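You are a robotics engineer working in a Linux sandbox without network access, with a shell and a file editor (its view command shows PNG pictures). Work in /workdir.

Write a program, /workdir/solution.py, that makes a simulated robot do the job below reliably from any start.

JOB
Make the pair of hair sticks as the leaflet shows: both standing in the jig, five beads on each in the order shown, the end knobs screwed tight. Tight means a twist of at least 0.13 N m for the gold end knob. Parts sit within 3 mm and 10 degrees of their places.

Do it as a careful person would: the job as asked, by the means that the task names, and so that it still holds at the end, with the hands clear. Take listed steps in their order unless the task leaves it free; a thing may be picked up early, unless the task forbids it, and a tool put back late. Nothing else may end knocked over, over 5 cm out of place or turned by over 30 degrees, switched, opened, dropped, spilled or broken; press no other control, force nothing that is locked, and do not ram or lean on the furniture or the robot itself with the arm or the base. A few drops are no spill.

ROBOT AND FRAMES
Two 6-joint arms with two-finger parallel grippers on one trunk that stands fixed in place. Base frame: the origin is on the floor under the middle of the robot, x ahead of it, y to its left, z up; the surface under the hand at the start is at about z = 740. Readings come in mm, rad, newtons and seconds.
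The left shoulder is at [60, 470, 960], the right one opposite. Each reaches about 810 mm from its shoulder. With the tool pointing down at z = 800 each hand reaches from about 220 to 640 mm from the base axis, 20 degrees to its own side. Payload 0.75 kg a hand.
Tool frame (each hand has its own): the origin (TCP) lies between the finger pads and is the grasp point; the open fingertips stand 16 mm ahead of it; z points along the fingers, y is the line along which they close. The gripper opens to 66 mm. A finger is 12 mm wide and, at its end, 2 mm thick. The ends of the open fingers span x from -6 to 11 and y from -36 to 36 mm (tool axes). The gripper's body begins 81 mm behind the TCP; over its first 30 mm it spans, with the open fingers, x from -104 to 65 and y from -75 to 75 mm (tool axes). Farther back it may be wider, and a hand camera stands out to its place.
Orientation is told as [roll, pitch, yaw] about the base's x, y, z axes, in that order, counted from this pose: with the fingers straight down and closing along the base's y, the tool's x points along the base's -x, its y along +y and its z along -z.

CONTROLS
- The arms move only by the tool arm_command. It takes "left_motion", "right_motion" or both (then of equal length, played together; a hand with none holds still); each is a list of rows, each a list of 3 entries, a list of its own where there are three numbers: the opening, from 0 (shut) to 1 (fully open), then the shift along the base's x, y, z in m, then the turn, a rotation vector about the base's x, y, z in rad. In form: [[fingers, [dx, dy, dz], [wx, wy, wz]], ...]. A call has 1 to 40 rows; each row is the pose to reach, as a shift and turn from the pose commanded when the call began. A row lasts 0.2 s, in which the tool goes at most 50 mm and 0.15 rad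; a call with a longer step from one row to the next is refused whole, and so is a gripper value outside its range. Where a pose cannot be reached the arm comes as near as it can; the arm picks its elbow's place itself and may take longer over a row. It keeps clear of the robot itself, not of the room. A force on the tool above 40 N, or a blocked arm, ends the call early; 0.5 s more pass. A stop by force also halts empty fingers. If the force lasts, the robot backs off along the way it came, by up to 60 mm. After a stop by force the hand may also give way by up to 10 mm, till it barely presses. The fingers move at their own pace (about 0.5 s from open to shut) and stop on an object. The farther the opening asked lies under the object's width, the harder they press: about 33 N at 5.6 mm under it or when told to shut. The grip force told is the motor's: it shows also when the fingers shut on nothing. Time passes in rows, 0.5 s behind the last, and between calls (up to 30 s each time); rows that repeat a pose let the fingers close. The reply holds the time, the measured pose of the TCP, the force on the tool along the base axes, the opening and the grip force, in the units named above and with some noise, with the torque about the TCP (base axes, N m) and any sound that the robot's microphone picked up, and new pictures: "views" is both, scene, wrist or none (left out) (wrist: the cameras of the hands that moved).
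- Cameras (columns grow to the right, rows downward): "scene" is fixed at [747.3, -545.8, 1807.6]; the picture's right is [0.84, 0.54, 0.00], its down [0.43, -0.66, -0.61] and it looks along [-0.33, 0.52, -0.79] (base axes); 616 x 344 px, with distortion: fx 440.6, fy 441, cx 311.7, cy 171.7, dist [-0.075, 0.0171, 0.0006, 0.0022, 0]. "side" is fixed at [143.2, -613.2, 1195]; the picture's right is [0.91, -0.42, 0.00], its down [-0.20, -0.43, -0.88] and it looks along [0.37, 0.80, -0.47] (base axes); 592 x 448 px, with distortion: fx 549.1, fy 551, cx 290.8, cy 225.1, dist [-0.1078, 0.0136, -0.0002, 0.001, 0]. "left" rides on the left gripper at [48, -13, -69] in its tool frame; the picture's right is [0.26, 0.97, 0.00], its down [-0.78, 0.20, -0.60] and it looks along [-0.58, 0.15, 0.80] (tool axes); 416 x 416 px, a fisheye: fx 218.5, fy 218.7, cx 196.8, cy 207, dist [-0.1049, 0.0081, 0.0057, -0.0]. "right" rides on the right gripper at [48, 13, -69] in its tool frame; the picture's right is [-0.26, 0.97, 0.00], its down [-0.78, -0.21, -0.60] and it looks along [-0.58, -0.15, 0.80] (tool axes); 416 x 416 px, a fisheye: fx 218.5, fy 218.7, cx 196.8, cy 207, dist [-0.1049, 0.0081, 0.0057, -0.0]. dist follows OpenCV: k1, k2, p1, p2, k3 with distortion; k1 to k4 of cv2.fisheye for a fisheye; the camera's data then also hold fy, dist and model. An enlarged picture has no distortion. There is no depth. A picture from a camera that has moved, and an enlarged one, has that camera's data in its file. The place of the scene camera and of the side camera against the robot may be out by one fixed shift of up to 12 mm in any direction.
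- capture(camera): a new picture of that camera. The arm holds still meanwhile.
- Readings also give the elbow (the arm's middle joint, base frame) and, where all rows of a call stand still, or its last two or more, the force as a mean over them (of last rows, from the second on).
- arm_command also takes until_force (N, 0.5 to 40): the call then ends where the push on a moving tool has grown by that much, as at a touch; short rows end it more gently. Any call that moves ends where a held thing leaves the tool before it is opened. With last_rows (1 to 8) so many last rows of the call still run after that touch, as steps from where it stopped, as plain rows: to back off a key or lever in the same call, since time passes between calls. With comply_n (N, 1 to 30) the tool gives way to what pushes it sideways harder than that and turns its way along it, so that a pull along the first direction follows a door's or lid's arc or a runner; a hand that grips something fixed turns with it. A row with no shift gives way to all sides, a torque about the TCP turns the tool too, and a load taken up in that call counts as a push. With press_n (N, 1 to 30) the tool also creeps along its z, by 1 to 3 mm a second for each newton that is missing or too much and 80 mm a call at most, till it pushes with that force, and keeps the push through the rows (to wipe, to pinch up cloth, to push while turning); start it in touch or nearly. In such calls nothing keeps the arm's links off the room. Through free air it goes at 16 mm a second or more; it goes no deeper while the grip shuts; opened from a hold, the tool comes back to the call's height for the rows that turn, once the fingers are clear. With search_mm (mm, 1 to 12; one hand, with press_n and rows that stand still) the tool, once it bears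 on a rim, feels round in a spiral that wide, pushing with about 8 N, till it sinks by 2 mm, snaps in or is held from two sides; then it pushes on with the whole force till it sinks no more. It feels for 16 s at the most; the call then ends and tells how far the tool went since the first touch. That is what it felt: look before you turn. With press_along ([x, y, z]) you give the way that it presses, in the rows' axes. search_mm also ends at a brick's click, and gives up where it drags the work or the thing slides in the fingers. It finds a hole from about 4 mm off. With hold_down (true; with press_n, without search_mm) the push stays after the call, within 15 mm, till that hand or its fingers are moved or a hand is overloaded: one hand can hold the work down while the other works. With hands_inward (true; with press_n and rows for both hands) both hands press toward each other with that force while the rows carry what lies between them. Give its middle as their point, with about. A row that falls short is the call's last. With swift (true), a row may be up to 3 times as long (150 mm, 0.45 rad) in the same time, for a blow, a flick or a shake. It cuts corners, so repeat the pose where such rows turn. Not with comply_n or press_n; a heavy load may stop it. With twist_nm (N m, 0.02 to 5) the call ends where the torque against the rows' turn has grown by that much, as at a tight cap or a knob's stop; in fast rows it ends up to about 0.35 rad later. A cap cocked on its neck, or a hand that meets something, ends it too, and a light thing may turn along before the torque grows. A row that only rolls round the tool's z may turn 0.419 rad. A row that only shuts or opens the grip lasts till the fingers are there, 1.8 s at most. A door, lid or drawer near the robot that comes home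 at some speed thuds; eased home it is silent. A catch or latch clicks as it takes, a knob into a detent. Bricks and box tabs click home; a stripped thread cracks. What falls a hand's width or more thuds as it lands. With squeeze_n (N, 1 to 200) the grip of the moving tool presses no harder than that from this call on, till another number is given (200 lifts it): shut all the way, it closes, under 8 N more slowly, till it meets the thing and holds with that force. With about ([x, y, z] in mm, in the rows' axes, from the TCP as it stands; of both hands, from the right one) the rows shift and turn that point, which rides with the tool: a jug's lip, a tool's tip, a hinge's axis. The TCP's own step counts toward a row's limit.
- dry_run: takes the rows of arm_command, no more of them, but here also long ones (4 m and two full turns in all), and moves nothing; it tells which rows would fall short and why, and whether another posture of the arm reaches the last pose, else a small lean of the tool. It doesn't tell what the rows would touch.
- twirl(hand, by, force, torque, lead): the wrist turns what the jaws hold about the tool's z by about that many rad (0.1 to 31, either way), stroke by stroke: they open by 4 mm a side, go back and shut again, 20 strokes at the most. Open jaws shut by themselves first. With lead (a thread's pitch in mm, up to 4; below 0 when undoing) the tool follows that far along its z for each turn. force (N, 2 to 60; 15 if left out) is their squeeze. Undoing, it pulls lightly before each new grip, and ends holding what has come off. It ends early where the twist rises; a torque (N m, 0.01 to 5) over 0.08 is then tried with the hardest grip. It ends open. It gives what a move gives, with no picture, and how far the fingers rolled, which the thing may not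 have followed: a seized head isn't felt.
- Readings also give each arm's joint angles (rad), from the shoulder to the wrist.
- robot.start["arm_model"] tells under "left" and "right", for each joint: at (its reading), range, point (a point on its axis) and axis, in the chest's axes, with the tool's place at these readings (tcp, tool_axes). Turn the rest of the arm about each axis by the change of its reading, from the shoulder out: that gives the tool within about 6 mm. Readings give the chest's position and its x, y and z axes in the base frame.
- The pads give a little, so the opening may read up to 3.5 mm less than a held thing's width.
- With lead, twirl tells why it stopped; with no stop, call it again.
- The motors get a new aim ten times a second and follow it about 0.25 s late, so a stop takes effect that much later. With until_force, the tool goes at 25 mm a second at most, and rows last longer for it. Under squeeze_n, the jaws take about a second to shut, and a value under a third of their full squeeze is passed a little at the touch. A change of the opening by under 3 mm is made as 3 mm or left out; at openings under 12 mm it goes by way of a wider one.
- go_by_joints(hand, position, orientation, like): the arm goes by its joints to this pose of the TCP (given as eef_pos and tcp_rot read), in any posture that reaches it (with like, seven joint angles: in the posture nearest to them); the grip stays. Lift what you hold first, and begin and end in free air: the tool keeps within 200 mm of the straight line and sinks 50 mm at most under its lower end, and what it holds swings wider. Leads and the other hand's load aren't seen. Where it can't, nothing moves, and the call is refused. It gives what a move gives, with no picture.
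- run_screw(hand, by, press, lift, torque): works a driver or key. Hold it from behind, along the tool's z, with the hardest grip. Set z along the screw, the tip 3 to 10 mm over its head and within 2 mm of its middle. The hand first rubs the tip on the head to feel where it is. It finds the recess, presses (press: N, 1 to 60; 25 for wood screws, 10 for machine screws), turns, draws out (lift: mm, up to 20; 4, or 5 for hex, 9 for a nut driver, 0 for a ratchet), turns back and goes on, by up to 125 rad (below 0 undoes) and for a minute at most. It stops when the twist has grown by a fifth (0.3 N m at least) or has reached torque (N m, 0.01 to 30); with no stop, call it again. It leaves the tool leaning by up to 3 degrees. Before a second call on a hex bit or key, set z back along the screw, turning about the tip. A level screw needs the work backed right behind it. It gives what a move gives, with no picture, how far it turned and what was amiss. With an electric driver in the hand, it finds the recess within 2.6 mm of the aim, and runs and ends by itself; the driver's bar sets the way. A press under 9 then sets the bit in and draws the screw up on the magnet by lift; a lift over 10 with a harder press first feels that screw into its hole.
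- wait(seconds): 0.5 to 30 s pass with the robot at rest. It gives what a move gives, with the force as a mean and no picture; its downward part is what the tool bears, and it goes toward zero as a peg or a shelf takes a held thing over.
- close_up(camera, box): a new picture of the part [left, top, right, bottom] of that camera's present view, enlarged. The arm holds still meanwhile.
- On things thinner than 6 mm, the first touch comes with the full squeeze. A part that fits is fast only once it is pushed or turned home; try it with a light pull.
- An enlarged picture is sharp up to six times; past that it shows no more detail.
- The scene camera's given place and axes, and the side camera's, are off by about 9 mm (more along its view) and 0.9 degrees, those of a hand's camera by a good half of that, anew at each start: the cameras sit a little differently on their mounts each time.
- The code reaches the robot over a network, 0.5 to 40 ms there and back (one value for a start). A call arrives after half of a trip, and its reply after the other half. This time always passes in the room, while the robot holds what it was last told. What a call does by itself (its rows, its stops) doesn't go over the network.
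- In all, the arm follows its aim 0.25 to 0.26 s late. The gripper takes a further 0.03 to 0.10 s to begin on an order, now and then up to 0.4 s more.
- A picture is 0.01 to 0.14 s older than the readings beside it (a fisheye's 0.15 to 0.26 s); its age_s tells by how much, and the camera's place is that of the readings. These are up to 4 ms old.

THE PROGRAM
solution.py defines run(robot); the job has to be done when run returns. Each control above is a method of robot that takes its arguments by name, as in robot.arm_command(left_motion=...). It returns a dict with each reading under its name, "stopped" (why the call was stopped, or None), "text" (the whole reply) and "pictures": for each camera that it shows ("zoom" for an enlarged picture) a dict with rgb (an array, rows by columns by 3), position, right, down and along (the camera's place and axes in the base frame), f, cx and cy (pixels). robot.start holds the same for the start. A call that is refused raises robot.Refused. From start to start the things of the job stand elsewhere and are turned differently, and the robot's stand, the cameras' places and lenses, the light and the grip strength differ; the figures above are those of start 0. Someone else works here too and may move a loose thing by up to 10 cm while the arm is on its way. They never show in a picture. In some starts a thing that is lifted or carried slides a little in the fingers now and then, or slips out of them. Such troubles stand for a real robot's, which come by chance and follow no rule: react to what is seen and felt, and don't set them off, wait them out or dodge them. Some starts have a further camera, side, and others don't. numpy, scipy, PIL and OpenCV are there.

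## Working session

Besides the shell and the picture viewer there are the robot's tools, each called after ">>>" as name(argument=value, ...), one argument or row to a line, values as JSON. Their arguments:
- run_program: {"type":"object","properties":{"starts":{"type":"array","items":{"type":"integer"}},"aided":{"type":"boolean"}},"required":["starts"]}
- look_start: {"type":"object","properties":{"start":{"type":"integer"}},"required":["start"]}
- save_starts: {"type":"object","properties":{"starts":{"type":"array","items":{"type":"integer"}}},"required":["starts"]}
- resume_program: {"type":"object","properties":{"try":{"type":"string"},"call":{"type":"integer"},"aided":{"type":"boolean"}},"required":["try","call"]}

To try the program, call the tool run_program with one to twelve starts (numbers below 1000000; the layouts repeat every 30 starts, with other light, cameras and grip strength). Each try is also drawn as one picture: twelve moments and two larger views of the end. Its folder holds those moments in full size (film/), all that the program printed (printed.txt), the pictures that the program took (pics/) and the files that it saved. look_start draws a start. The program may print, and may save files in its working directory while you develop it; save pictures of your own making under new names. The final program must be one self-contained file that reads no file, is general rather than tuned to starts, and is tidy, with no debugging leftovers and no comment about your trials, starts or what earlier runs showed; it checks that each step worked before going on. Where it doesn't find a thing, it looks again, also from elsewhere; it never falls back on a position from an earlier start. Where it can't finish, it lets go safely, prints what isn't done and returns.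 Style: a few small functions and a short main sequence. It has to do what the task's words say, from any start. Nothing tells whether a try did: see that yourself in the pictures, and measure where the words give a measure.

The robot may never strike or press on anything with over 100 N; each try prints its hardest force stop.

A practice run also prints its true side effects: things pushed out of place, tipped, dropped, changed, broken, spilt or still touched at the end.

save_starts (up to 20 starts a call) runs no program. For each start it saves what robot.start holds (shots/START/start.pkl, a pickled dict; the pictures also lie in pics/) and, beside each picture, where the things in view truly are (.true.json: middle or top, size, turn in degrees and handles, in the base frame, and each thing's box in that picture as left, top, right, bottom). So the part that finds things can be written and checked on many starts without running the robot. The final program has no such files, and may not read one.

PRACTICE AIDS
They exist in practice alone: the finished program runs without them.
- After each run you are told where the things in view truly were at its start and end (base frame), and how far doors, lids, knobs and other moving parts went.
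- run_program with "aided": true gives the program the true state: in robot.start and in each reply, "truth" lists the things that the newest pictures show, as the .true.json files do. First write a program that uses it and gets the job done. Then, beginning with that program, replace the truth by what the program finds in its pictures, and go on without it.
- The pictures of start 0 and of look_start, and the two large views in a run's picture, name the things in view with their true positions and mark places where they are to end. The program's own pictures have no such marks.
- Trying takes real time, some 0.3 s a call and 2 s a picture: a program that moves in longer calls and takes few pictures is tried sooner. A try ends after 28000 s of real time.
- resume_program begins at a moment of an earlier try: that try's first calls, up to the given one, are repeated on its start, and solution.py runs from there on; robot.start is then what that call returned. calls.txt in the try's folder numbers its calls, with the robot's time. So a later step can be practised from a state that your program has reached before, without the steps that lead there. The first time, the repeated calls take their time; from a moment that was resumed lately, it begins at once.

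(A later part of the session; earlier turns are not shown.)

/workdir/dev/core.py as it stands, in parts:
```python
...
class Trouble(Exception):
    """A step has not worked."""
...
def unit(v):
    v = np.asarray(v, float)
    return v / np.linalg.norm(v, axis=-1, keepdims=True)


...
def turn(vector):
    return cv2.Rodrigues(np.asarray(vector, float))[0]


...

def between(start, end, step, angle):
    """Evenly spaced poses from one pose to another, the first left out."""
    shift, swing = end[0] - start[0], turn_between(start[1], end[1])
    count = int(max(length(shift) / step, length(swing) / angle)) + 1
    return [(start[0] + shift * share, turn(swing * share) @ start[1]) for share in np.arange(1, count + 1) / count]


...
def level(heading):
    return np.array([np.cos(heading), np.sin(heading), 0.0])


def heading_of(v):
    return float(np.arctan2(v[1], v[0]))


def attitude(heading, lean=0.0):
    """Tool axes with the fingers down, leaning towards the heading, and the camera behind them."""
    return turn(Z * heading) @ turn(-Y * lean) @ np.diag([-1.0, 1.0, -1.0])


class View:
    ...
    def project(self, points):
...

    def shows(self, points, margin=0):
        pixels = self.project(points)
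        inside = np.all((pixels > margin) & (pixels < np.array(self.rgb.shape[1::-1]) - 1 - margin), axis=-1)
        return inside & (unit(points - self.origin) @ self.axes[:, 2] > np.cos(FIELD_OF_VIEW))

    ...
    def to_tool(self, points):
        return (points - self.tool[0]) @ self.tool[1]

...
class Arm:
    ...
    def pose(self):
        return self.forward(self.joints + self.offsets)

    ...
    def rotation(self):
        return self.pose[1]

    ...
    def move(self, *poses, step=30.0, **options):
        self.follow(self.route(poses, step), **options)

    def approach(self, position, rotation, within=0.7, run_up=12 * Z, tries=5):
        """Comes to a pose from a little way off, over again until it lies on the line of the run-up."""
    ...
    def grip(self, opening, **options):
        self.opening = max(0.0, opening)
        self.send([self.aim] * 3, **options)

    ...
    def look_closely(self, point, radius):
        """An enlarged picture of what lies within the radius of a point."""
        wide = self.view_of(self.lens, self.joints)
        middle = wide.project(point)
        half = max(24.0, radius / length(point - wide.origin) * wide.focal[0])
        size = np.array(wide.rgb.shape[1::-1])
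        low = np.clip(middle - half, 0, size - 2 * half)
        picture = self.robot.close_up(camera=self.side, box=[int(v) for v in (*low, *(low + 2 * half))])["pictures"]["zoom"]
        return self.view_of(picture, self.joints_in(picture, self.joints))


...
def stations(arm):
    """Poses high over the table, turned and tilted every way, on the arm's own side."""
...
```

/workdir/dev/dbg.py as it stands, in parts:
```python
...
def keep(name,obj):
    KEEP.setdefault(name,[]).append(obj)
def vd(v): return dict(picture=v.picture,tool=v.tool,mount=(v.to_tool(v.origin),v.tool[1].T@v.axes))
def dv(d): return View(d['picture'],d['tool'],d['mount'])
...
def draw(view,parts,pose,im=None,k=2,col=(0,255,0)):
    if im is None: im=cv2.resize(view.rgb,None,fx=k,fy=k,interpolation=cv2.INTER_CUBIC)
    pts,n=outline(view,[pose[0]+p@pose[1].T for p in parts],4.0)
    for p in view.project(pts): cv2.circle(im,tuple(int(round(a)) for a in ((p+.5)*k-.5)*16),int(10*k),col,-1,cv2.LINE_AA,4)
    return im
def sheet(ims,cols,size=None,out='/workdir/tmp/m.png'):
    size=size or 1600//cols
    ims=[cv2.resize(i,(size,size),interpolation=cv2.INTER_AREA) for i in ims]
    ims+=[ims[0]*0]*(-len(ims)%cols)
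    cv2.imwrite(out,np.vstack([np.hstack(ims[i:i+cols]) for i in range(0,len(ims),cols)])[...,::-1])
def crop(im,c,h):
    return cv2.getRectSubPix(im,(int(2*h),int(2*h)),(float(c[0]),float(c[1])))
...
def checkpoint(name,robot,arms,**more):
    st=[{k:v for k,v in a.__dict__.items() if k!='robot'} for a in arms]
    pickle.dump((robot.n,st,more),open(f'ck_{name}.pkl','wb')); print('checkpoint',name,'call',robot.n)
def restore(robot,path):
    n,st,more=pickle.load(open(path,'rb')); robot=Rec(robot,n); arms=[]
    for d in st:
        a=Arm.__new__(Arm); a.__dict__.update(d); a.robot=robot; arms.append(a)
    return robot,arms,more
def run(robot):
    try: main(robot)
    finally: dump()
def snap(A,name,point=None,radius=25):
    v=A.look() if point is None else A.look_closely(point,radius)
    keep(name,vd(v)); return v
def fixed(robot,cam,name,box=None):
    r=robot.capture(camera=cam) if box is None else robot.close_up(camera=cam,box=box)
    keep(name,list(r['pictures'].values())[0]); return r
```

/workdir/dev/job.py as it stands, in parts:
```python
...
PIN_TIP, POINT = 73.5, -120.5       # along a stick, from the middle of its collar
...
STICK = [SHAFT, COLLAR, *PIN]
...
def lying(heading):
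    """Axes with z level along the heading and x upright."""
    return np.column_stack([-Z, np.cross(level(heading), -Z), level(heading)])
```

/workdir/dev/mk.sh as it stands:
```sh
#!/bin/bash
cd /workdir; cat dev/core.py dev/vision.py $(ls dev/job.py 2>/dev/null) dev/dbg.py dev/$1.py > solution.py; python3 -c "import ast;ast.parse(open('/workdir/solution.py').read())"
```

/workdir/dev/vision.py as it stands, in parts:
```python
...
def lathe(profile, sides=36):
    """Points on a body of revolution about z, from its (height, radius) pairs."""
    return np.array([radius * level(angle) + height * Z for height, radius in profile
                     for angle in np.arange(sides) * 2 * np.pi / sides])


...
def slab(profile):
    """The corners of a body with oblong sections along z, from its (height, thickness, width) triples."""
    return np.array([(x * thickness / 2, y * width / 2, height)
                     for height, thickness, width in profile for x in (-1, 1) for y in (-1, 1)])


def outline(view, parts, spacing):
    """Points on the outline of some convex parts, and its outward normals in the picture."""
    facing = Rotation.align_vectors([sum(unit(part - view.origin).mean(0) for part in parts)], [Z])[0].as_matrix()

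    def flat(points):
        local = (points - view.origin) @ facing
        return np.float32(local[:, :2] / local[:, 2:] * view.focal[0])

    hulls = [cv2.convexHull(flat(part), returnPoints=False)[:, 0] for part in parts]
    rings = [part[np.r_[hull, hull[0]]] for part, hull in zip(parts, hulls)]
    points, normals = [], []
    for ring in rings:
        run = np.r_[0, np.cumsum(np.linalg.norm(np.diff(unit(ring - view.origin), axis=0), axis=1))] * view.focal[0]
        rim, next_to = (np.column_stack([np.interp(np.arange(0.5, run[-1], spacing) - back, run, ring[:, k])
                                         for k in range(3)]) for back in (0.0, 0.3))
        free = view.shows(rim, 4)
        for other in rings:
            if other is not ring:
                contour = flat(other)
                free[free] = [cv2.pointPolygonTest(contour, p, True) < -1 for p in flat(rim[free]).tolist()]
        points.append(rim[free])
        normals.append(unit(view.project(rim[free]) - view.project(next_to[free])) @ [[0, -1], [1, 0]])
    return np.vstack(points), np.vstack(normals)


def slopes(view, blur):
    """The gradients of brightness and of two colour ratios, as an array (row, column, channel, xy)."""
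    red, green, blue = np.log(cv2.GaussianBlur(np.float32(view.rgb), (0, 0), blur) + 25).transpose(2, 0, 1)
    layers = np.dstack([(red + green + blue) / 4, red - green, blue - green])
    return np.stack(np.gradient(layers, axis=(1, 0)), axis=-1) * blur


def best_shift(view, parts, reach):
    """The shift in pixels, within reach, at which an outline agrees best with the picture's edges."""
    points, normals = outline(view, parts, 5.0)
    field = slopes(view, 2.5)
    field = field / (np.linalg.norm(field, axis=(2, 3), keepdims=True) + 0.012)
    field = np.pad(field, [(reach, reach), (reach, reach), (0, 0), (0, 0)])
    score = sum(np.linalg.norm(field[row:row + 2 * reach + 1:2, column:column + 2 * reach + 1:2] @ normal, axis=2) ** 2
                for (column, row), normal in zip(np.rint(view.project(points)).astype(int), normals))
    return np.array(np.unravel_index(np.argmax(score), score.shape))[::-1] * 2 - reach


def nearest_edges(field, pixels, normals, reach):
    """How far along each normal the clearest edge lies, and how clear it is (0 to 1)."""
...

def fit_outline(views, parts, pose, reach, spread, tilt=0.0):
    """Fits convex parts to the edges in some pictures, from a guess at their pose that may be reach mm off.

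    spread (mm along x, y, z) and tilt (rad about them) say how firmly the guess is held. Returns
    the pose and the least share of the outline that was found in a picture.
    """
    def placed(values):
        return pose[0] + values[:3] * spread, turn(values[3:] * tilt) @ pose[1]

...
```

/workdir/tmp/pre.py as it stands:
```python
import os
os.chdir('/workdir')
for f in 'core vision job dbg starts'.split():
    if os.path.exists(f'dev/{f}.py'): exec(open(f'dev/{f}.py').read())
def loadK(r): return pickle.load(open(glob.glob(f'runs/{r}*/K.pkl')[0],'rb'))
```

View /workdir/tmp/m.png

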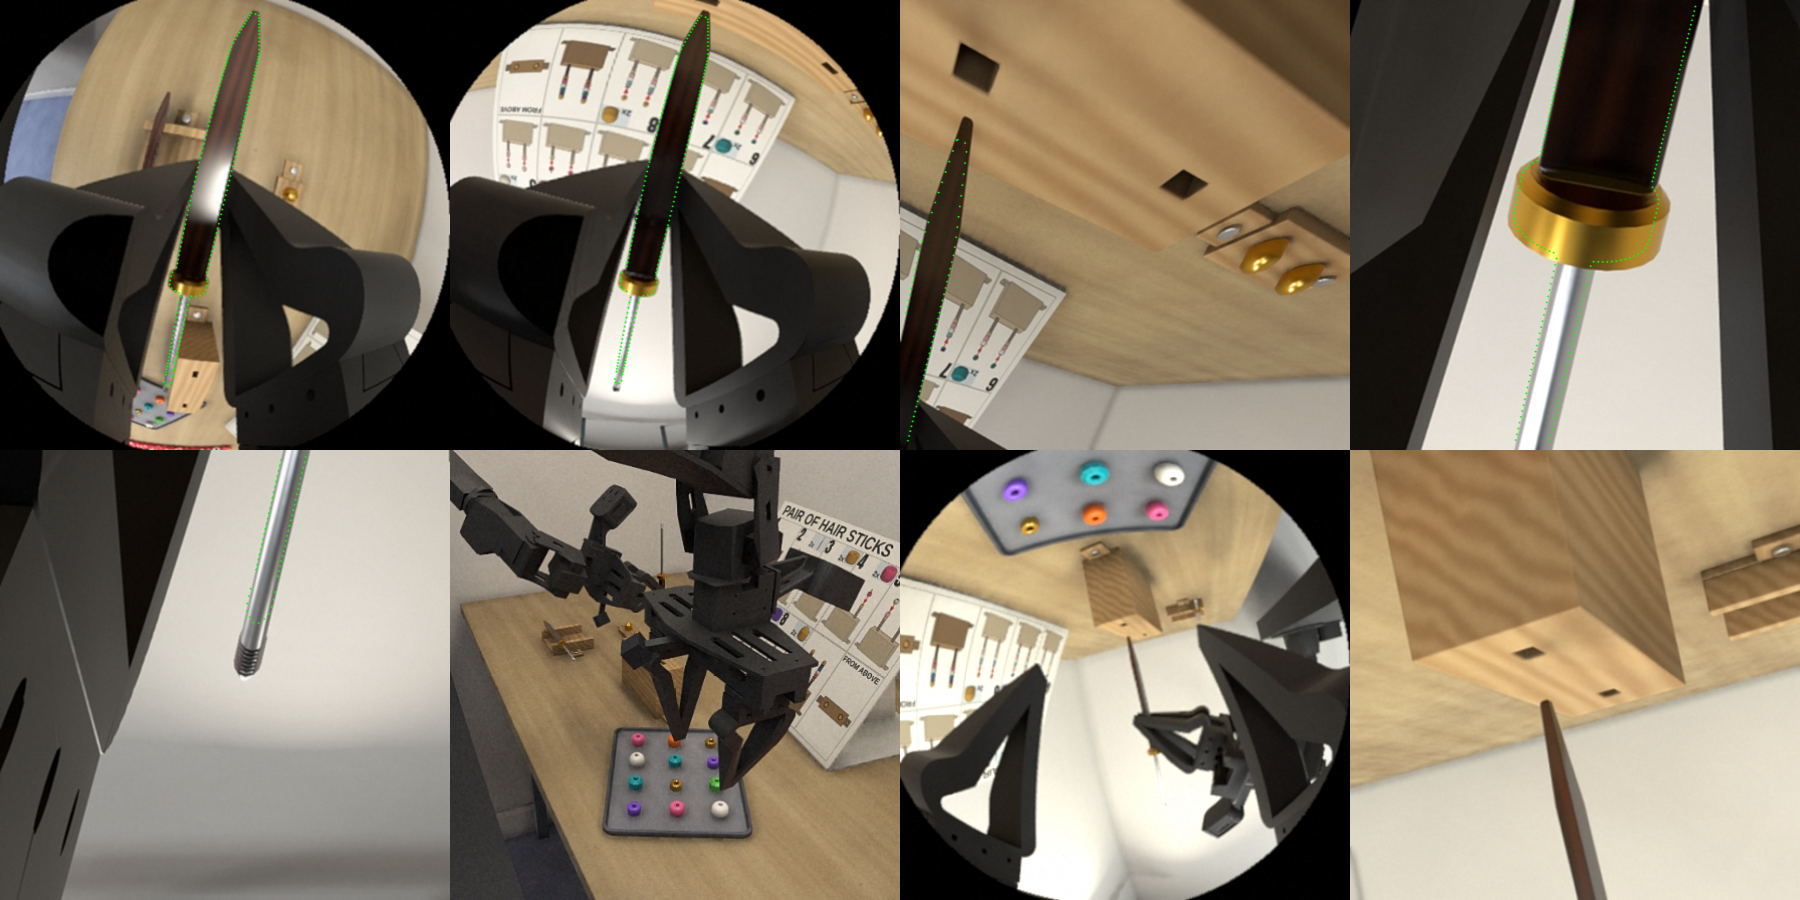

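```bash
cd /workdir && python3 - <<'EOF'
s=open('dev/vision.py').read()
a=s.index('def fit_outline(')
s=s[:a]+'''def fit_outline(view, parts, pose, reach, spread, tilt=0.0, within=np.inf):
    """Fits convex parts to a picture's edges, from a guess at their pose that may be reach mm off.

    spread (mm along x, y, z) and tilt (rad about them) say how firmly the guess is held; only the
    outline within so many mm of the parts' origin counts. Returns the pose and the share found.
    """
    def placed(values):
        return pose[0] + values[:3] * spread, turn(values[3:] * tilt) @ pose[1]

    def misses(values):
        position, axes = placed(values)
        return np.sum((view.project(position + own @ axes.T) - pixels) * normals, axis=1) - gaps

    def misfit(values, soft):
        return np.r_[clear * soft * np.arctan(misses(values) / soft) / 3, values]

    values, field = np.zeros(6), slopes(view, 1.2)
    for search in (None, 5.0, 3.0, 2.0, 2.0):
        position, axes = placed(values)
        points, normals = outline(view, [position + part @ axes.T for part in parts])
        near = np.linalg.norm(points - position, axis=1) < within
        if near.sum() < 8:
            return pose, 0.0
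        own, pixels, normals = (points[near] - position) @ axes, view.project(points[near]), normals[near]
        if search:
            gaps, clear = nearest_edges(field, pixels, normals, search)
        else:
            gaps, clear = normals @ best_shift(view, pixels, normals, int(reach * view.scale(position))), 1.0
        values = least_squares(misfit, values, args=((search or 100.0) / 2,)).x
    return placed(values), float(np.mean((abs(misses(values)) < 1.5) & (clear > 0.3)))
'''
s=s.replace('def outline(view, parts, spacing):','def outline(view, parts):')
s=s.replace('''    facing = Rotation.align_vectors([sum(unit(part - view.origin).mean(0) for part in parts)], [Z])[0].as_matrix()
''','''    facing = aligning(Z, sum(unit(part - view.origin).mean(0) for part in parts))
''')
s=s.replace("np.arange(0.5, run[-1], spacing)","np.arange(0.5, run[-1], 3.0)")
s=s.replace('''def best_shift(view, parts, reach):''','''def best_shift(view, pixels, normals, reach):''').replace('''    points, normals = outline(view, parts, 5.0)
    field = slopes(view, 2.5)''','''    field = slopes(view, 2.5)''').replace("np.rint(view.project(points)).astype(int), normals))","np.rint(pixels).astype(int), normals))")
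open('dev/vision.py','w').write(s)
s=open('dev/core.py').read()
s=s.replace('''    def shows(self''','''    def scale(self, point):
        """Pixels to the mm at a point."""
        return np.linalg.norm(self.project(point + np.eye(3)) - self.project(point), 2)

    def shows(self''')
s=s.replace('''def between(start''','''def aligning(start, end):
    """The least turn that takes one direction to another."""
    return Rotation.align_vectors([end], [start])[0].as_matrix()


def between(start''')
s=s.replace('half = max(24.0, radius','half = max(12.0, radius')
open('dev/core.py','w').write(s)
s=open('dev/dbg.py').read().replace("for p in parts],4.0)","for p in parts])")
open('dev/dbg.py','w').write(s)
EOF
cat > dev/dims.py <<'EOF'
def hull_dist(view,body,px):
    body=body[((body-view.origin)@view.axes[:,2])>5]
    P=view.project(body); h=P[cv2.convexHull(np.float32(P),returnPoints=False)[:,0]]
    e=np.roll(h,-1,0)-h; ok=np.linalg.norm(e,axis=1)>1e-3; n=unit(e[ok]@[[0,-1],[1,0]])
    return np.max(px@n.T-np.sum(h[ok]*n,1),1)
def fit_dims(groups,make,d0,sd,pspread=3.0,tilt=0.03,searches=(8,5,3,2,2),extra=lambda d:[]):
    """groups: [(views,pose)]"""
    d0=np.array(d0,float); sd=np.array(sd,float); nd=len(d0); x=np.zeros(nd+6*len(groups))
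    F=[[slopes(v,1.2) for v in g[0]] for g in groups]
    def st(x):
        d=d0+x[:nd]*sd; parts=make(d)
        poses=[(g[1][0]+x[nd+6*i:nd+6*i+3]*pspread,turn(x[nd+6*i+3:nd+6*i+6]*tilt)@g[1][1]) for i,g in enumerate(groups)]
        return d,parts,poses
    for s in searches:
        d,parts,poses=st(x); obs=[]
        for i,g in enumerate(groups):
            B=[poses[i][0]+p@poses[i][1].T for p in parts]
            for v,f in zip(g[0],F[i]):
                pts,n=outline(v,B); px=v.project(pts)
                if len(px)<3: continue
                k=np.argmin([abs(hull_dist(v,b,px)) if (((b-v.origin)@v.axes[:,2])>5).sum()>3 else px[:,0]*0+99 for b in B],0)
                gaps,clear=nearest_edges(f,px,n,s); e=px+gaps[:,None]*n
                for kk in set(k): obs.append((i,v,kk,e[k==kk],clear[k==kk]))
        def res(x):
            d,parts,poses=st(x)
            r=[c*s/2*np.arctan(hull_dist(v,poses[i][0]+parts[k]@poses[i][1].T,e)/(s/2))/3 for i,v,k,e,c in obs]
            return np.hstack(r+[x,extra(d)])
        x=least_squares(res,x,diff_step=None,max_nfev=12).x
    d,parts,poses=st(x); r=res(x)[:-len(x)]
    return d,poses,np.mean(abs(r)<0.25)
EOF
cat > tmp/v4.py <<'EOF'
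exec(open('/workdir/tmp/pre.py').read()); exec(open('dev/dims.py').read())
K=loadK('016'); S=[dv(d) for d in K['stick']]; K2=loadK('019'); Zs=[dv(d) for d in K2['zoom']]
def sight(v,pose,z,reach=8):
    p,sc=fit_outline(v,[q-z*Z for q in STICK],(pose[0]+z*pose[1][:,2],pose[1]),reach,8*np.ones(3),0,9.0)
    return unit(v.rays(v.project(p[0]))),sc
def solve(vs,pose):
    rays=[sight(v,pose,z) for v,z in zip(vs,(POINT,0,PIN_TIP))]; print([r[1] for r in rays])
    def res(x): return np.hstack([np.cross(pose[0]+x[:3]+z*turn(x[3:])@pose[1][:,2]-vs[0].origin,r[0]) for z,r in zip((POINT,0,PIN_TIP),rays)]+[x[3:]*.01])
    r=least_squares(res,np.zeros(6)); x=r.x; print(r.fun)
    return pose[0]+x[:3],turn(x[3:])@pose[1]
p1=solve([S[3],S[1],S[2]],(np.array([436,267,764.]),lying(-1.585))); print(p1)
p2=solve(Zs,K2['heldp'][-1]); print(p2, Zs[0].to_tool(p2[0]),p2[1][:,2]@Zs[0].tool[1])
def make(d):
    w,t,tz,pt,pw,pz,cr,ch,cc,pr,tr,t0,t1,tip=d
    return [slab([(-ch,t,w),(tz,t,w),(pz+.8,pt,pw),(pz,pt-1,pw-1)]),lathe([(-ch,cr-cc),(-ch+cc,cr),(ch,cr)]),lathe([(ch,pr),(t0,pr)],16),lathe([(t0,tr),(t1,tr),(tip-.5,.8),(tip,.3)],16)]
d0=[11,5,-92.5,2.5,3.4,-120.5,7.1,2.5,1,1.8,2,65.5,70.3,73.5]
p3=fit_outline(S[9],STICK,p1,4,3.0,0.0)[0]
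G=[(S[1:4],p1),(Zs,p2),([S[9],S[11]],p3),([S[5],S[6]],p1)]
d,poses,q=fit_dims(G,make,d0,[.5,.5,2,.5,.5,1,.3,.3,.3,.3,.3,1,1,1],extra=lambda d:[(d[-1]-d[5]-194)*5])
print(d,q); print([p[0] for p in poses])
sheet([draw(v,make(d),p) for g,p in zip(G,poses) for v in g[0]],5,380)
EOF
python3 tmp/v4.py
```

```text
[1.0, 0.8383838383838383, 0.8181818181818182]
[-0.    0.02  0.01 -0.   -0.06  0.03  0.    0.03 -0.03 -0.    0.   -0.  ]
(array([436.09, 266.74, 763.96]), array([[-0.  ,  1.  , -0.02],
       [-0.  , -0.02, -1.  ],
       [-1.  , -0.  ,  0.  ]]))
[1.0, 0.55, 0.875]
[-0.02 -0.   -0.02 -0.03 -0.    0.06  0.03  0.   -0.02  0.   -0.   -0.  ]
(array([460.9 ,  28.04, 951.54]), array([[ 1.  ,  0.  , -0.03],
       [-0.  ,  1.  , -0.  ],
       [ 0.03,  0.  ,  1.  ]])) [-26.21   0.2  -11.85] [-0.9   0.   -0.43]
[  10.47    4.21  -92.9     2.51    3.41 -120.6     7.1     2.51    0.99    1.8     1.97   65.6    70.57   73.41] 0.9253910950661853
[array([436.11, 266.79, 764.06]), array([460.82,  28.11, 951.15]), array([436.67, 266.92, 761.2 ]), array([436.14, 266.9 , 764.19])]
```

View /workdir/tmp/m.png

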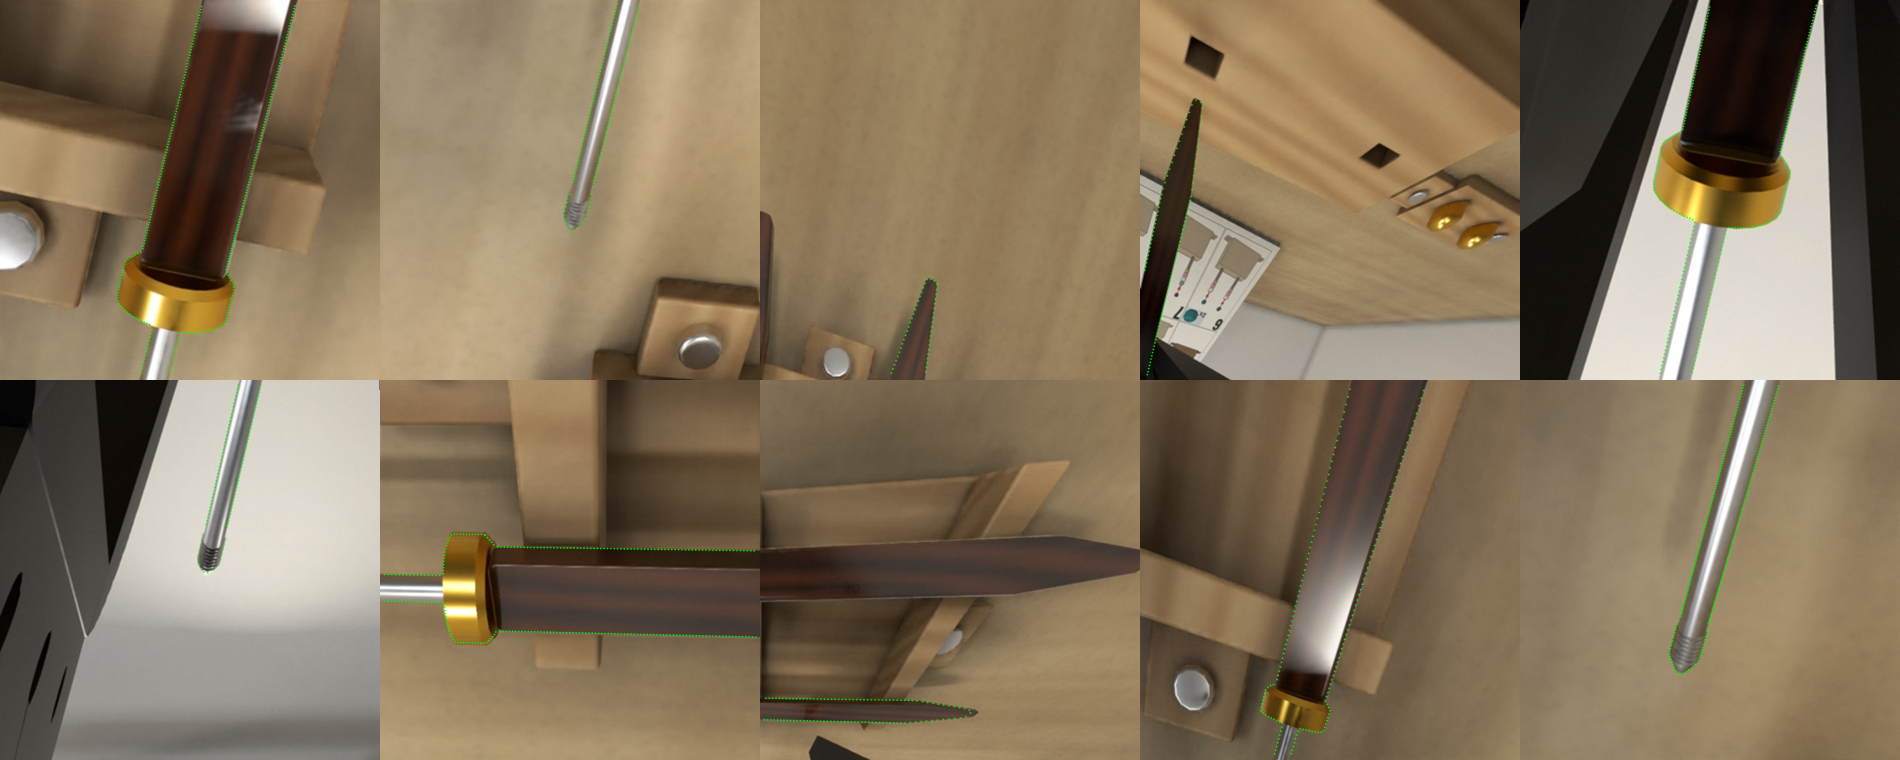

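```bash
cd /workdir && cat > dev/job.py <<'EOF'


# ---------------------------------------------------------------- the things

PIN_TIP, POINT = 73.4, -120.6       # along a stick, from the middle of its collar
STICK = [slab([(-2.5, 4.2, 10.5), (-93, 4.2, 10.5), (POINT + 0.8, 2.5, 3.4), (POINT, 1.5, 2.4)]),
         lathe([(-2.5, 6.1), (-1.5, 7.1), (2.5, 7.1)]), lathe([(2.5, 1.8), (65.6, 1.8)], 16),
         lathe([(65.6, 2), (70.6, 2), (PIN_TIP - 0.5, 0.8), (PIN_TIP, 0.3)], 16)]
SLOT = [slab([(0, 5.9, 11.8)])]


def lying(heading):
    """Axes with z level along the heading and x upright."""
    return np.column_stack([-Z, np.cross(level(heading), -Z), level(heading)])


def along(pose, height):
    return pose[0] + height * pose[1][:, 2]


def sight_stick(arm, pose, height, reach=6.0):
    """Finds one place on a stick in an enlarged picture; returns the view and the pixel."""
    view = arm.look_closely(along(pose, height), reach + 8)
    (place, _), share = fit_outline(view, [part - height * Z for part in STICK], (along(pose, height), pose[1]),
                                    reach, reach, within=9.0)
    keep('sight',(vd(view),(place-height*pose[1][:,2],pose[1]),share))
    if share < 0.4:
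        raise Trouble("the stick is not where it should be")
    return view, view.project(place)


def measure_stick(arm, pose):
    """A stick's pose from the directions in which its point, its collar and the tip of its pin are seen."""
    heights = POINT, 0.0, PIN_TIP
    sights = [sight_stick(arm, pose, height) for height in heights]

    def placed(values):
        return pose[0] + values[:3], turn(values[3:]) @ pose[1]

    def misfit(values):
        return np.hstack([np.cross(along(placed(values), height) - view.origin, view.rays(pixel))
                          for height, (view, pixel) in zip(heights, sights)] + [values[3:] / 100])

    return placed(least_squares(misfit, np.zeros(6)).x)
EOF
cat > dev/e12.py <<'EOF'
def main(robot):
    robot,(L,Rr),more=restore(robot,'/workdir/runs/019_start0/ck_over.pkl'); held=more['held']; slot=more['slot']
    def measure():
        nonlocal held
        P,R=L.pose; p=measure_stick(L,(P+R@held[0],R@held[1])); P,R=L.pose; held=(p[0]-P)@R,R.T@p[1]
        print('held',held[0],held[1][:,2]*100,'point',held[0]+POINT*held[1][:,2],L.width); return p
    def over(h):
        Rt=held[1].T
        return slot+h*Z-Rt@(held[0]+POINT*held[1][:,2]),Rt
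    measure(); L.move(over(15)); measure()
    v=snap(L,'slot',slot,14); p,sc=fit_outline(v,SLOT,(slot,np.eye(3)),6,np.array([5,5,.01])); print('slot',p[0],slot,sc); slot=p[0]
    L.approach(*over(4)); print('err',L.position-over(4)[0],L.force); snap(L,'z',slot,14)
    for h in (-4,-12,-25,-40,-55,-62):
        L.move(over(h),step=3,learn=0); print(h,'err',L.position-over(h)[0],L.force,L.reply['left_ft_torque'],L.width); snap(L,'z')
    measure()
    L.grip(25); snap(L,'z'); 
    P,R=L.pose; L.move((P-30*X,R),step=8); snap(L,'z')
    p=measure_stick(L,(slot+50*Z,np.eye(3))); print(p,p[0]-slot)
    checkpoint('in',robot,[L,Rr],slot=slot,stick=p)
EOF
dev/mk.sh e12
```

```text
(no output)
```

>>> resume_program(
  try="019_start0",
  call=84,
)

```text
start 0: the program crashed; ended at 153 s after 28 calls; force stops 0; side effects: stick is still touched; picture: runs/020_start0/film.png
truly, at the start (base frame, mm): brown hair stick middle [388.0, 302.0, 764.0], turned 0.0 degrees; gold spacer bead middle [402.0, -141.0, 748.0], turned -116.0 degrees; pink barrel bead middle [398.0, -37.0, 751.0], turned -116.0 degrees; white pearl bead middle [426.0, -205.0, 752.0], turned -116.0 degrees; teal faceted bead middle [422.0, -100.0, 751.0], turned -116.0 degrees; purple drum bead middle [337.0, -160.0, 749.0], turned -116.0 degrees; brown hair stick middle [436.0, 302.0, 764.0], turned 0.0 degrees; gold spacer bead middle [488.0, -81.0, 748.0], turned -116.0 degrees; pink barrel bead middle [382.0, -182.0, 751.0], turned -116.0 degrees; white pearl bead middle [378.0, -78.0, 752.0], turned -116.0 degrees; teal faceted bead middle [357.0, -119.0, 751.0], turned -116.0 degrees; purple drum bead middle [467.0, -122.0, 749.0], turned -116.0 degrees; gold end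 knob middle [539.0, 323.0, 757.0], turned -91.0 degrees; gold end knob middle [537.0, 277.0, 757.0], turned -90.0 degrees; orange barrel bead middle [443.0, -59.0, 751.0], turned -116.0 degrees; bead tray middle [412.0, -121.0, 744.0], turned -116.0 degrees
truly, at the end (base frame, mm): brown hair stick middle [388.0, 302.0, 764.0], turned 0.0 degrees; gold spacer bead middle [402.0, -141.0, 748.0], turned -116.0 degrees; pink barrel bead middle [398.0, -37.0, 751.0], turned -116.0 degrees; white pearl bead middle [426.0, -205.0, 752.0], turned -116.0 degrees; teal faceted bead middle [422.0, -100.0, 751.0], turned -116.0 degrees; purple drum bead middle [337.0, -160.0, 749.0], turned -116.0 degrees; brown hair stick middle [472.0, 40.0, 854.0], turned 92.0 degrees; gold spacer bead middle [488.0, -81.0, 748.0], turned -116.0 degrees; pink barrel bead middle [382.0, -182.0, 751.0], turned -116.0 degrees; white pearl bead middle [378.0, -78.0, 752.0], turned -116.0 degrees; teal faceted bead middle [357.0, -119.0, 751.0], turned -116.0 degrees; purple drum bead middle [467.0, -122.0, 749.0], turned -116.0 degrees; gold end knob middle [539.0, 323.0, 757.0], turned -91.0 degrees; gold end knob middle [537.0, 277.0, 757.0], turned -90.0 degrees; orange barrel bead middle [443.0, -59.0, 751.0], turned -116.0 degrees; bead tray middle [412.0, -121.0, 744.0], turned -116.0 degrees
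held [-26.15   0.35 -11.67] [-90.63   0.18 -42.26] point [83.15  0.13 39.3 ] 9.8
held [-25.34   0.33 -11.72] [-90.4    0.25 -42.76] point [83.68  0.03 39.84] 9.8
slot [466.    27.53 817.74] [466.29  27.64 817.74] 0.95
err [-0.42  0.36 -0.13] [ 0.7 -0.2 -0.7]
-4 err [ 0.1  -0.46  1.11] [ 0.6 -1.1 -0.8] [-0.05, 0.08, -0.1] 9.8
-12 err [-0.4   1.15 -1.4 ] [-0.3  1.7 -0.6] [0.01, -0.03, -0.05] 9.8
-25 err [-0.07  0.12 -0.38] [ 0.3 -0.2 -1.5] [-0.01, -0.02, -0.03] 9.8
-40 err [-0.37  0.24 -0.83] [ 1.9 -3.6 -1.6] [-0.02, -0.01, -0.02] 9.8
-55 err [ 0.38  0.04 -0.04] [ 0.9 -0.5 -1.3] [0.04, -0.02, 0.0] 9.8
-62 err [ 0.24  0.61 -0.54] [ 0.  -0.5 -1.1] [-0.09, -0.18, 0.02] 9.8
Traceback (most recent call last):
  File "solution.py", line 583, in run
    try: main(robot)
         ~~~~^^^^^^^
  File "solution.py", line 605, in main
    measure()
    ~~~~~~~^^
  File "solution.py", line 595, in measure
    P,R=L.pose; p=measure_stick(L,(P+R@held[0],R@held[1])); P,R=L.pose; held=(p[0]-P)@R,R.T@p[1]
                  ~~~~~~~~~~~~~^^^^^^^^^^^^^^^^^^^^^^^^^^^
  File "solution.py", line 529, in measure_stick
    sights = [sight_stick(arm, pose, height) for height in heights]
              ~~~~~~~~~~~^^^^^^^^^^^^^^^^^^^
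  File "solution.py", line 522, in sight_stick
    raise Trouble("the stick is not where it should be")
<run_path>.Trouble: the stick is not where it should be
```

```bash
cd /workdir && cat > dev/e12.py <<'EOF'
def main(robot):
    robot,(L,Rr),more=restore(robot,'/workdir/runs/019_start0/ck_over.pkl'); held=more['held']; slot=more['slot']
    def measure():
        nonlocal held
        P,R=L.pose; p=measure_stick(L,(P+R@held[0],R@held[1])); P,R=L.pose; held=(p[0]-P)@R,R.T@p[1]
        print('held',held[0],held[1][:,2]*100,'point',held[0]+POINT*held[1][:,2],L.width); return p
    def over(h):
        Rt=held[1].T
        return slot+h*Z-Rt@(held[0]+POINT*held[1][:,2]),Rt
    slots=[]
    for i in range(2):
        measure(); L.move(over(10)); measure()
        v=snap(L,'slot',slot,12); p,sc=fit_outline(v,SLOT,(slot,np.eye(3)),6,np.array([5,5,.01])); print('slot',p[0],slot,sc); slot=p[0]; slots.append(slot)
        L.approach(*over(4)); print('err',L.position-over(4)[0],L.force); snap(L,'z',slot,14)
        for h in (-8,-62):
            L.move(over(h),step=4,learn=0); print(h,'err',L.position-over(h)[0],L.force,L.reply['left_ft_torque'],L.width)
        snap(L,'z')
        L.grip(25); print(L.reply['text'][-200:]); snap(L,'z')
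        P,R=L.pose; L.move((P-40*X,R),step=8); snap(L,'z')
        v=snap(L,'z',slot+50*Z,25); p,sc=fit_outline(v,STICK,(slot+50*Z,np.eye(3)),15,np.array([.5,.5,10]),0,9.); print('collar',p[0]-slot,sc)
        if i: break
        c=np.array([388,267,764.]); R=attitude(-1.585,-0.45); L.opening=30
        L.move((P+[-60,60,80],R@np.eye(3) if 0 else L.rotation),(c+[0,30,150],R),(c+[0,30,30],R))
        pose=measure_stick(L,(c,lying(-1.585))); print(pose)
        R=attitude(heading_of(pose[1][:,2]),-0.45); g=along(pose,-28)+2*Z
        L.approach(g,R); L.grip(0); held=(pose[0]-L.position)@L.rotation,L.rotation.T@pose[1]
        L.move((g+30*Z,R),step=8); slot=slot+[1.5,80,0]; L.move((g+180*Z,R),over(40))
    P,R=L.pose; L.move((P+[-30,0,130],R)); L.move(stations(L)[0])
    checkpoint('in',robot,[L,Rr],slots=slots)
    fixed(robot,'side','side')
EOF
dev/mk.sh e12
```

```text
(no output)
```

>>> resume_program(
  try="019_start0",
  call=84,
)

```text
start 0: the program ran to its end; ended at 185 s after 50 calls; force stops 0; side effects: none; picture: runs/021_start0/film.png
truly, at the start (base frame, mm): brown hair stick middle [388.0, 302.0, 764.0], turned 0.0 degrees; gold spacer bead middle [402.0, -141.0, 748.0], turned -116.0 degrees; pink barrel bead middle [398.0, -37.0, 751.0], turned -116.0 degrees; white pearl bead middle [426.0, -205.0, 752.0], turned -116.0 degrees; teal faceted bead middle [422.0, -100.0, 751.0], turned -116.0 degrees; purple drum bead middle [337.0, -160.0, 749.0], turned -116.0 degrees; brown hair stick middle [436.0, 302.0, 764.0], turned 0.0 degrees; gold spacer bead middle [488.0, -81.0, 748.0], turned -116.0 degrees; pink barrel bead middle [382.0, -182.0, 751.0], turned -116.0 degrees; white pearl bead middle [378.0, -78.0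, 752.0], turned -116.0 degrees; teal faceted bead middle [357.0, -119.0, 751.0], turned -116.0 degrees; purple drum bead middle [467.0, -122.0, 749.0], turned -116.0 degrees; gold end knob middle [539.0, 323.0, 757.0], turned -91.0 degrees; gold end knob middle [537.0, 277.0, 757.0], turned -90.0 degrees; orange barrel bead middle [443.0, -59.0, 751.0], turned -116.0 degrees; bead tray middle [412.0, -121.0, 744.0], turned -116.0 degrees
truly, at the end (base frame, mm): brown hair stick middle [562.0, 139.0, 786.0], turned -79.0 degrees; gold spacer bead middle [402.0, -141.0, 748.0], turned -116.0 degrees; pink barrel bead middle [398.0, -37.0, 751.0], turned -116.0 degrees; white pearl bead middle [426.0, -205.0, 752.0], turned -116.0 degrees; teal faceted bead middle [422.0, -100.0, 751.0], turned -116.0 degrees; purple drum bead middle [337.0, -160.0, 749.0], turned -116.0 degrees; brown hair stick middle [472.0, 40.0, 841.0], turned 91.0 degrees; gold spacer bead middle [488.0, -81.0, 748.0], turned -116.0 degrees; pink barrel bead middle [382.0, -182.0, 751.0], turned -116.0 degrees; white pearl bead middle [378.0, -78.0, 752.0], turned -116.0 degrees; teal faceted bead middle [357.0, -119.0, 751.0], turned -116.0 degrees; purple drum bead middle [467.0, -122.0, 749.0], turned -116.0 degrees; gold end knob middle [539.0, 323.0, 757.0], turned -91.0 degrees; gold end knob middle [537.0, 277.0, 757.0], turned -90.0 degrees; green faceted bead middle [447.0, -163.0, 751.0], turned -116.0 degrees; bead tray middle [412.0, -121.0, 744.0], turned -116.0 degrees
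held [-26.33   0.3  -11.69] [-90.72   0.22 -42.08] point [83.08  0.03 39.05] 9.8
held [-25.65   0.39 -11.76] [-90.4    0.19 -42.75] point [83.38  0.16 39.79] 9.8
slot [466.46  27.64 817.74] [466.29  27.64 817.74] 0.7142857142857143
err [0.37 0.14 1.08] [-0.8  1.5 -0.4]
-8 err [-0.22  0.13 -0.91] [-0.8  1.6 -0.1] [-0.03, 0.0, -0.04] 9.8
-62 err [-0.24 -0.29 -0.79] [-0.8  0.7 -0.5] [0.03, -0.07, -0.03] 9.8
8]
right_elbow: [82.8, -457.9, 1265.1]
left joints allow a turn about the tool's z of: [5.061, -0.873]
chest position: [0.0, 0.0, 959.8]
chest axes: [[1.0, 0.0, 0.0], [0.0, 1.0, 0.0], [0.0, 0.0, 1.0]]
collar [ 0.04 -0.02 45.15] 0.9801980198019802
(array([388.51, 267.63, 764.33]), array([[-0.  ,  1.  , -0.02],
       [-0.  , -0.02, -1.  ],
       [-1.  , -0.  ,  0.  ]]))
held [-25.35   0.33 -10.61] [-90.27   0.48 -43.01] point [83.52 -0.25 41.26] 9.8
held [-25.23   0.57 -10.65] [-90.24   0.4  -43.09] point [83.6   0.08 41.31] 9.8
slot [468.73 107.63 817.74] [467.96 107.64 817.74] 0.8888888888888888
err [ 0.32  0.3  -1.54] [ 0.8  1.1 -1.2]
-8 err [ 1.79 -1.88  9.18] [ 0.7 -0.8  3.7] [0.05, -0.14, 0.08] 9.8
-62 err [14.33 -3.82 47.46] [ 3.3  5.1 23.7] [0.32, -0.19, -0.04] 9.9
8]
right_elbow: [82.1, -458.9, 1265.0]
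left joints allow a turn about the tool's z of: [5.411, -0.698]
chest position: [0.0, 0.0, 959.8]
chest axes: [[1.0, 0.0, 0.0], [0.0, 1.0, 0.0], [0.0, 0.0, 1.0]]
collar [-0.01  0.07 48.86] 0.1262135922330097
checkpoint in call 133
```

```bash
cd /workdir && cat > tmp/v1.py <<'EOF'
exec(open('/workdir/tmp/pre.py').read())
K=loadK('021')
ims=[dv(d).rgb for d in K['z']]+[K['side'][0]['rgb'][:,100:548]]
sheet(ims,6,300)
EOF
python3 tmp/v1.py
```

```text
(no output)
```

View /workdir/tmp/m.png

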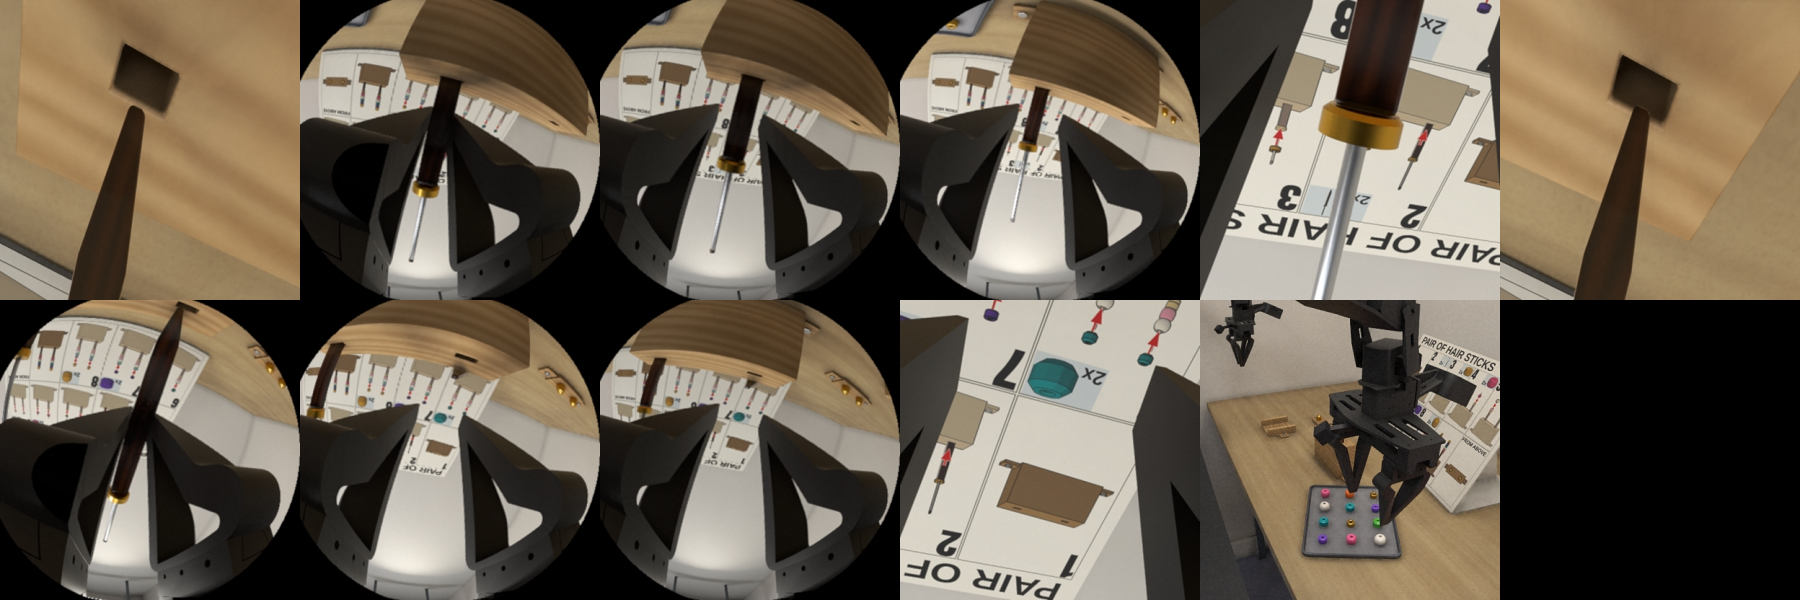

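```bash
cd /workdir && cat > tmp/v1.py <<'EOF'
exec(open('/workdir/tmp/pre.py').read())
K=loadK('021')
ims=[]
for d,p,sc in K['sight'][3:6]+K['sight'][6:9]+K['sight'][12:15]:
    ims.append(draw(dv(d),STICK,p)); print(sc,dv(d).focal)
ims+= [dv(K['z'][0]).rgb,dv(K['z'][5]).rgb,crop(dv(K['z'][6]).rgb,(250,35),35)]
sheet(ims,6,300)
for d in K['slot']+[K['z'][0],K['z'][5]]:
    v=dv(d); s=np.array([466.4,27.6,817.7]) if v.origin[1]<70 else np.array([468.7,107.6,817.7])
    p,sc=fit_outline(v,SLOT,(s,np.eye(3)),4,5.0); print(p[0],sc,v.origin)
EOF
python3 tmp/v1.py
```

```text
0.9473684210526315 [413.5 413.5]
0.9733333333333334 [1098.8 1098.8]
0.9090909090909091 [733.4 733.4]
1.0 [637.4 637.4]
0.9411764705882353 [1551.8 1551.8]
0.9736842105263158 [1204. 1204.]
1.0 [422.9 422.9]
0.9802631578947368 [1116.3 1116.3]
0.8695652173913043 [743.8 743.8]
[467.35  27.76 816.65] 0.8571428571428571 [389.82  19.03 910.09]
[468.68 107.63 817.8 ] 0.9259259259259259 [390.86 100.35 913.98]
[467.32  27.59 816.52] 0.9743589743589743 [390.24  18.71 907.48]
[468.57 107.85 817.19] 0.9 [391.61  99.02 906.56]
```

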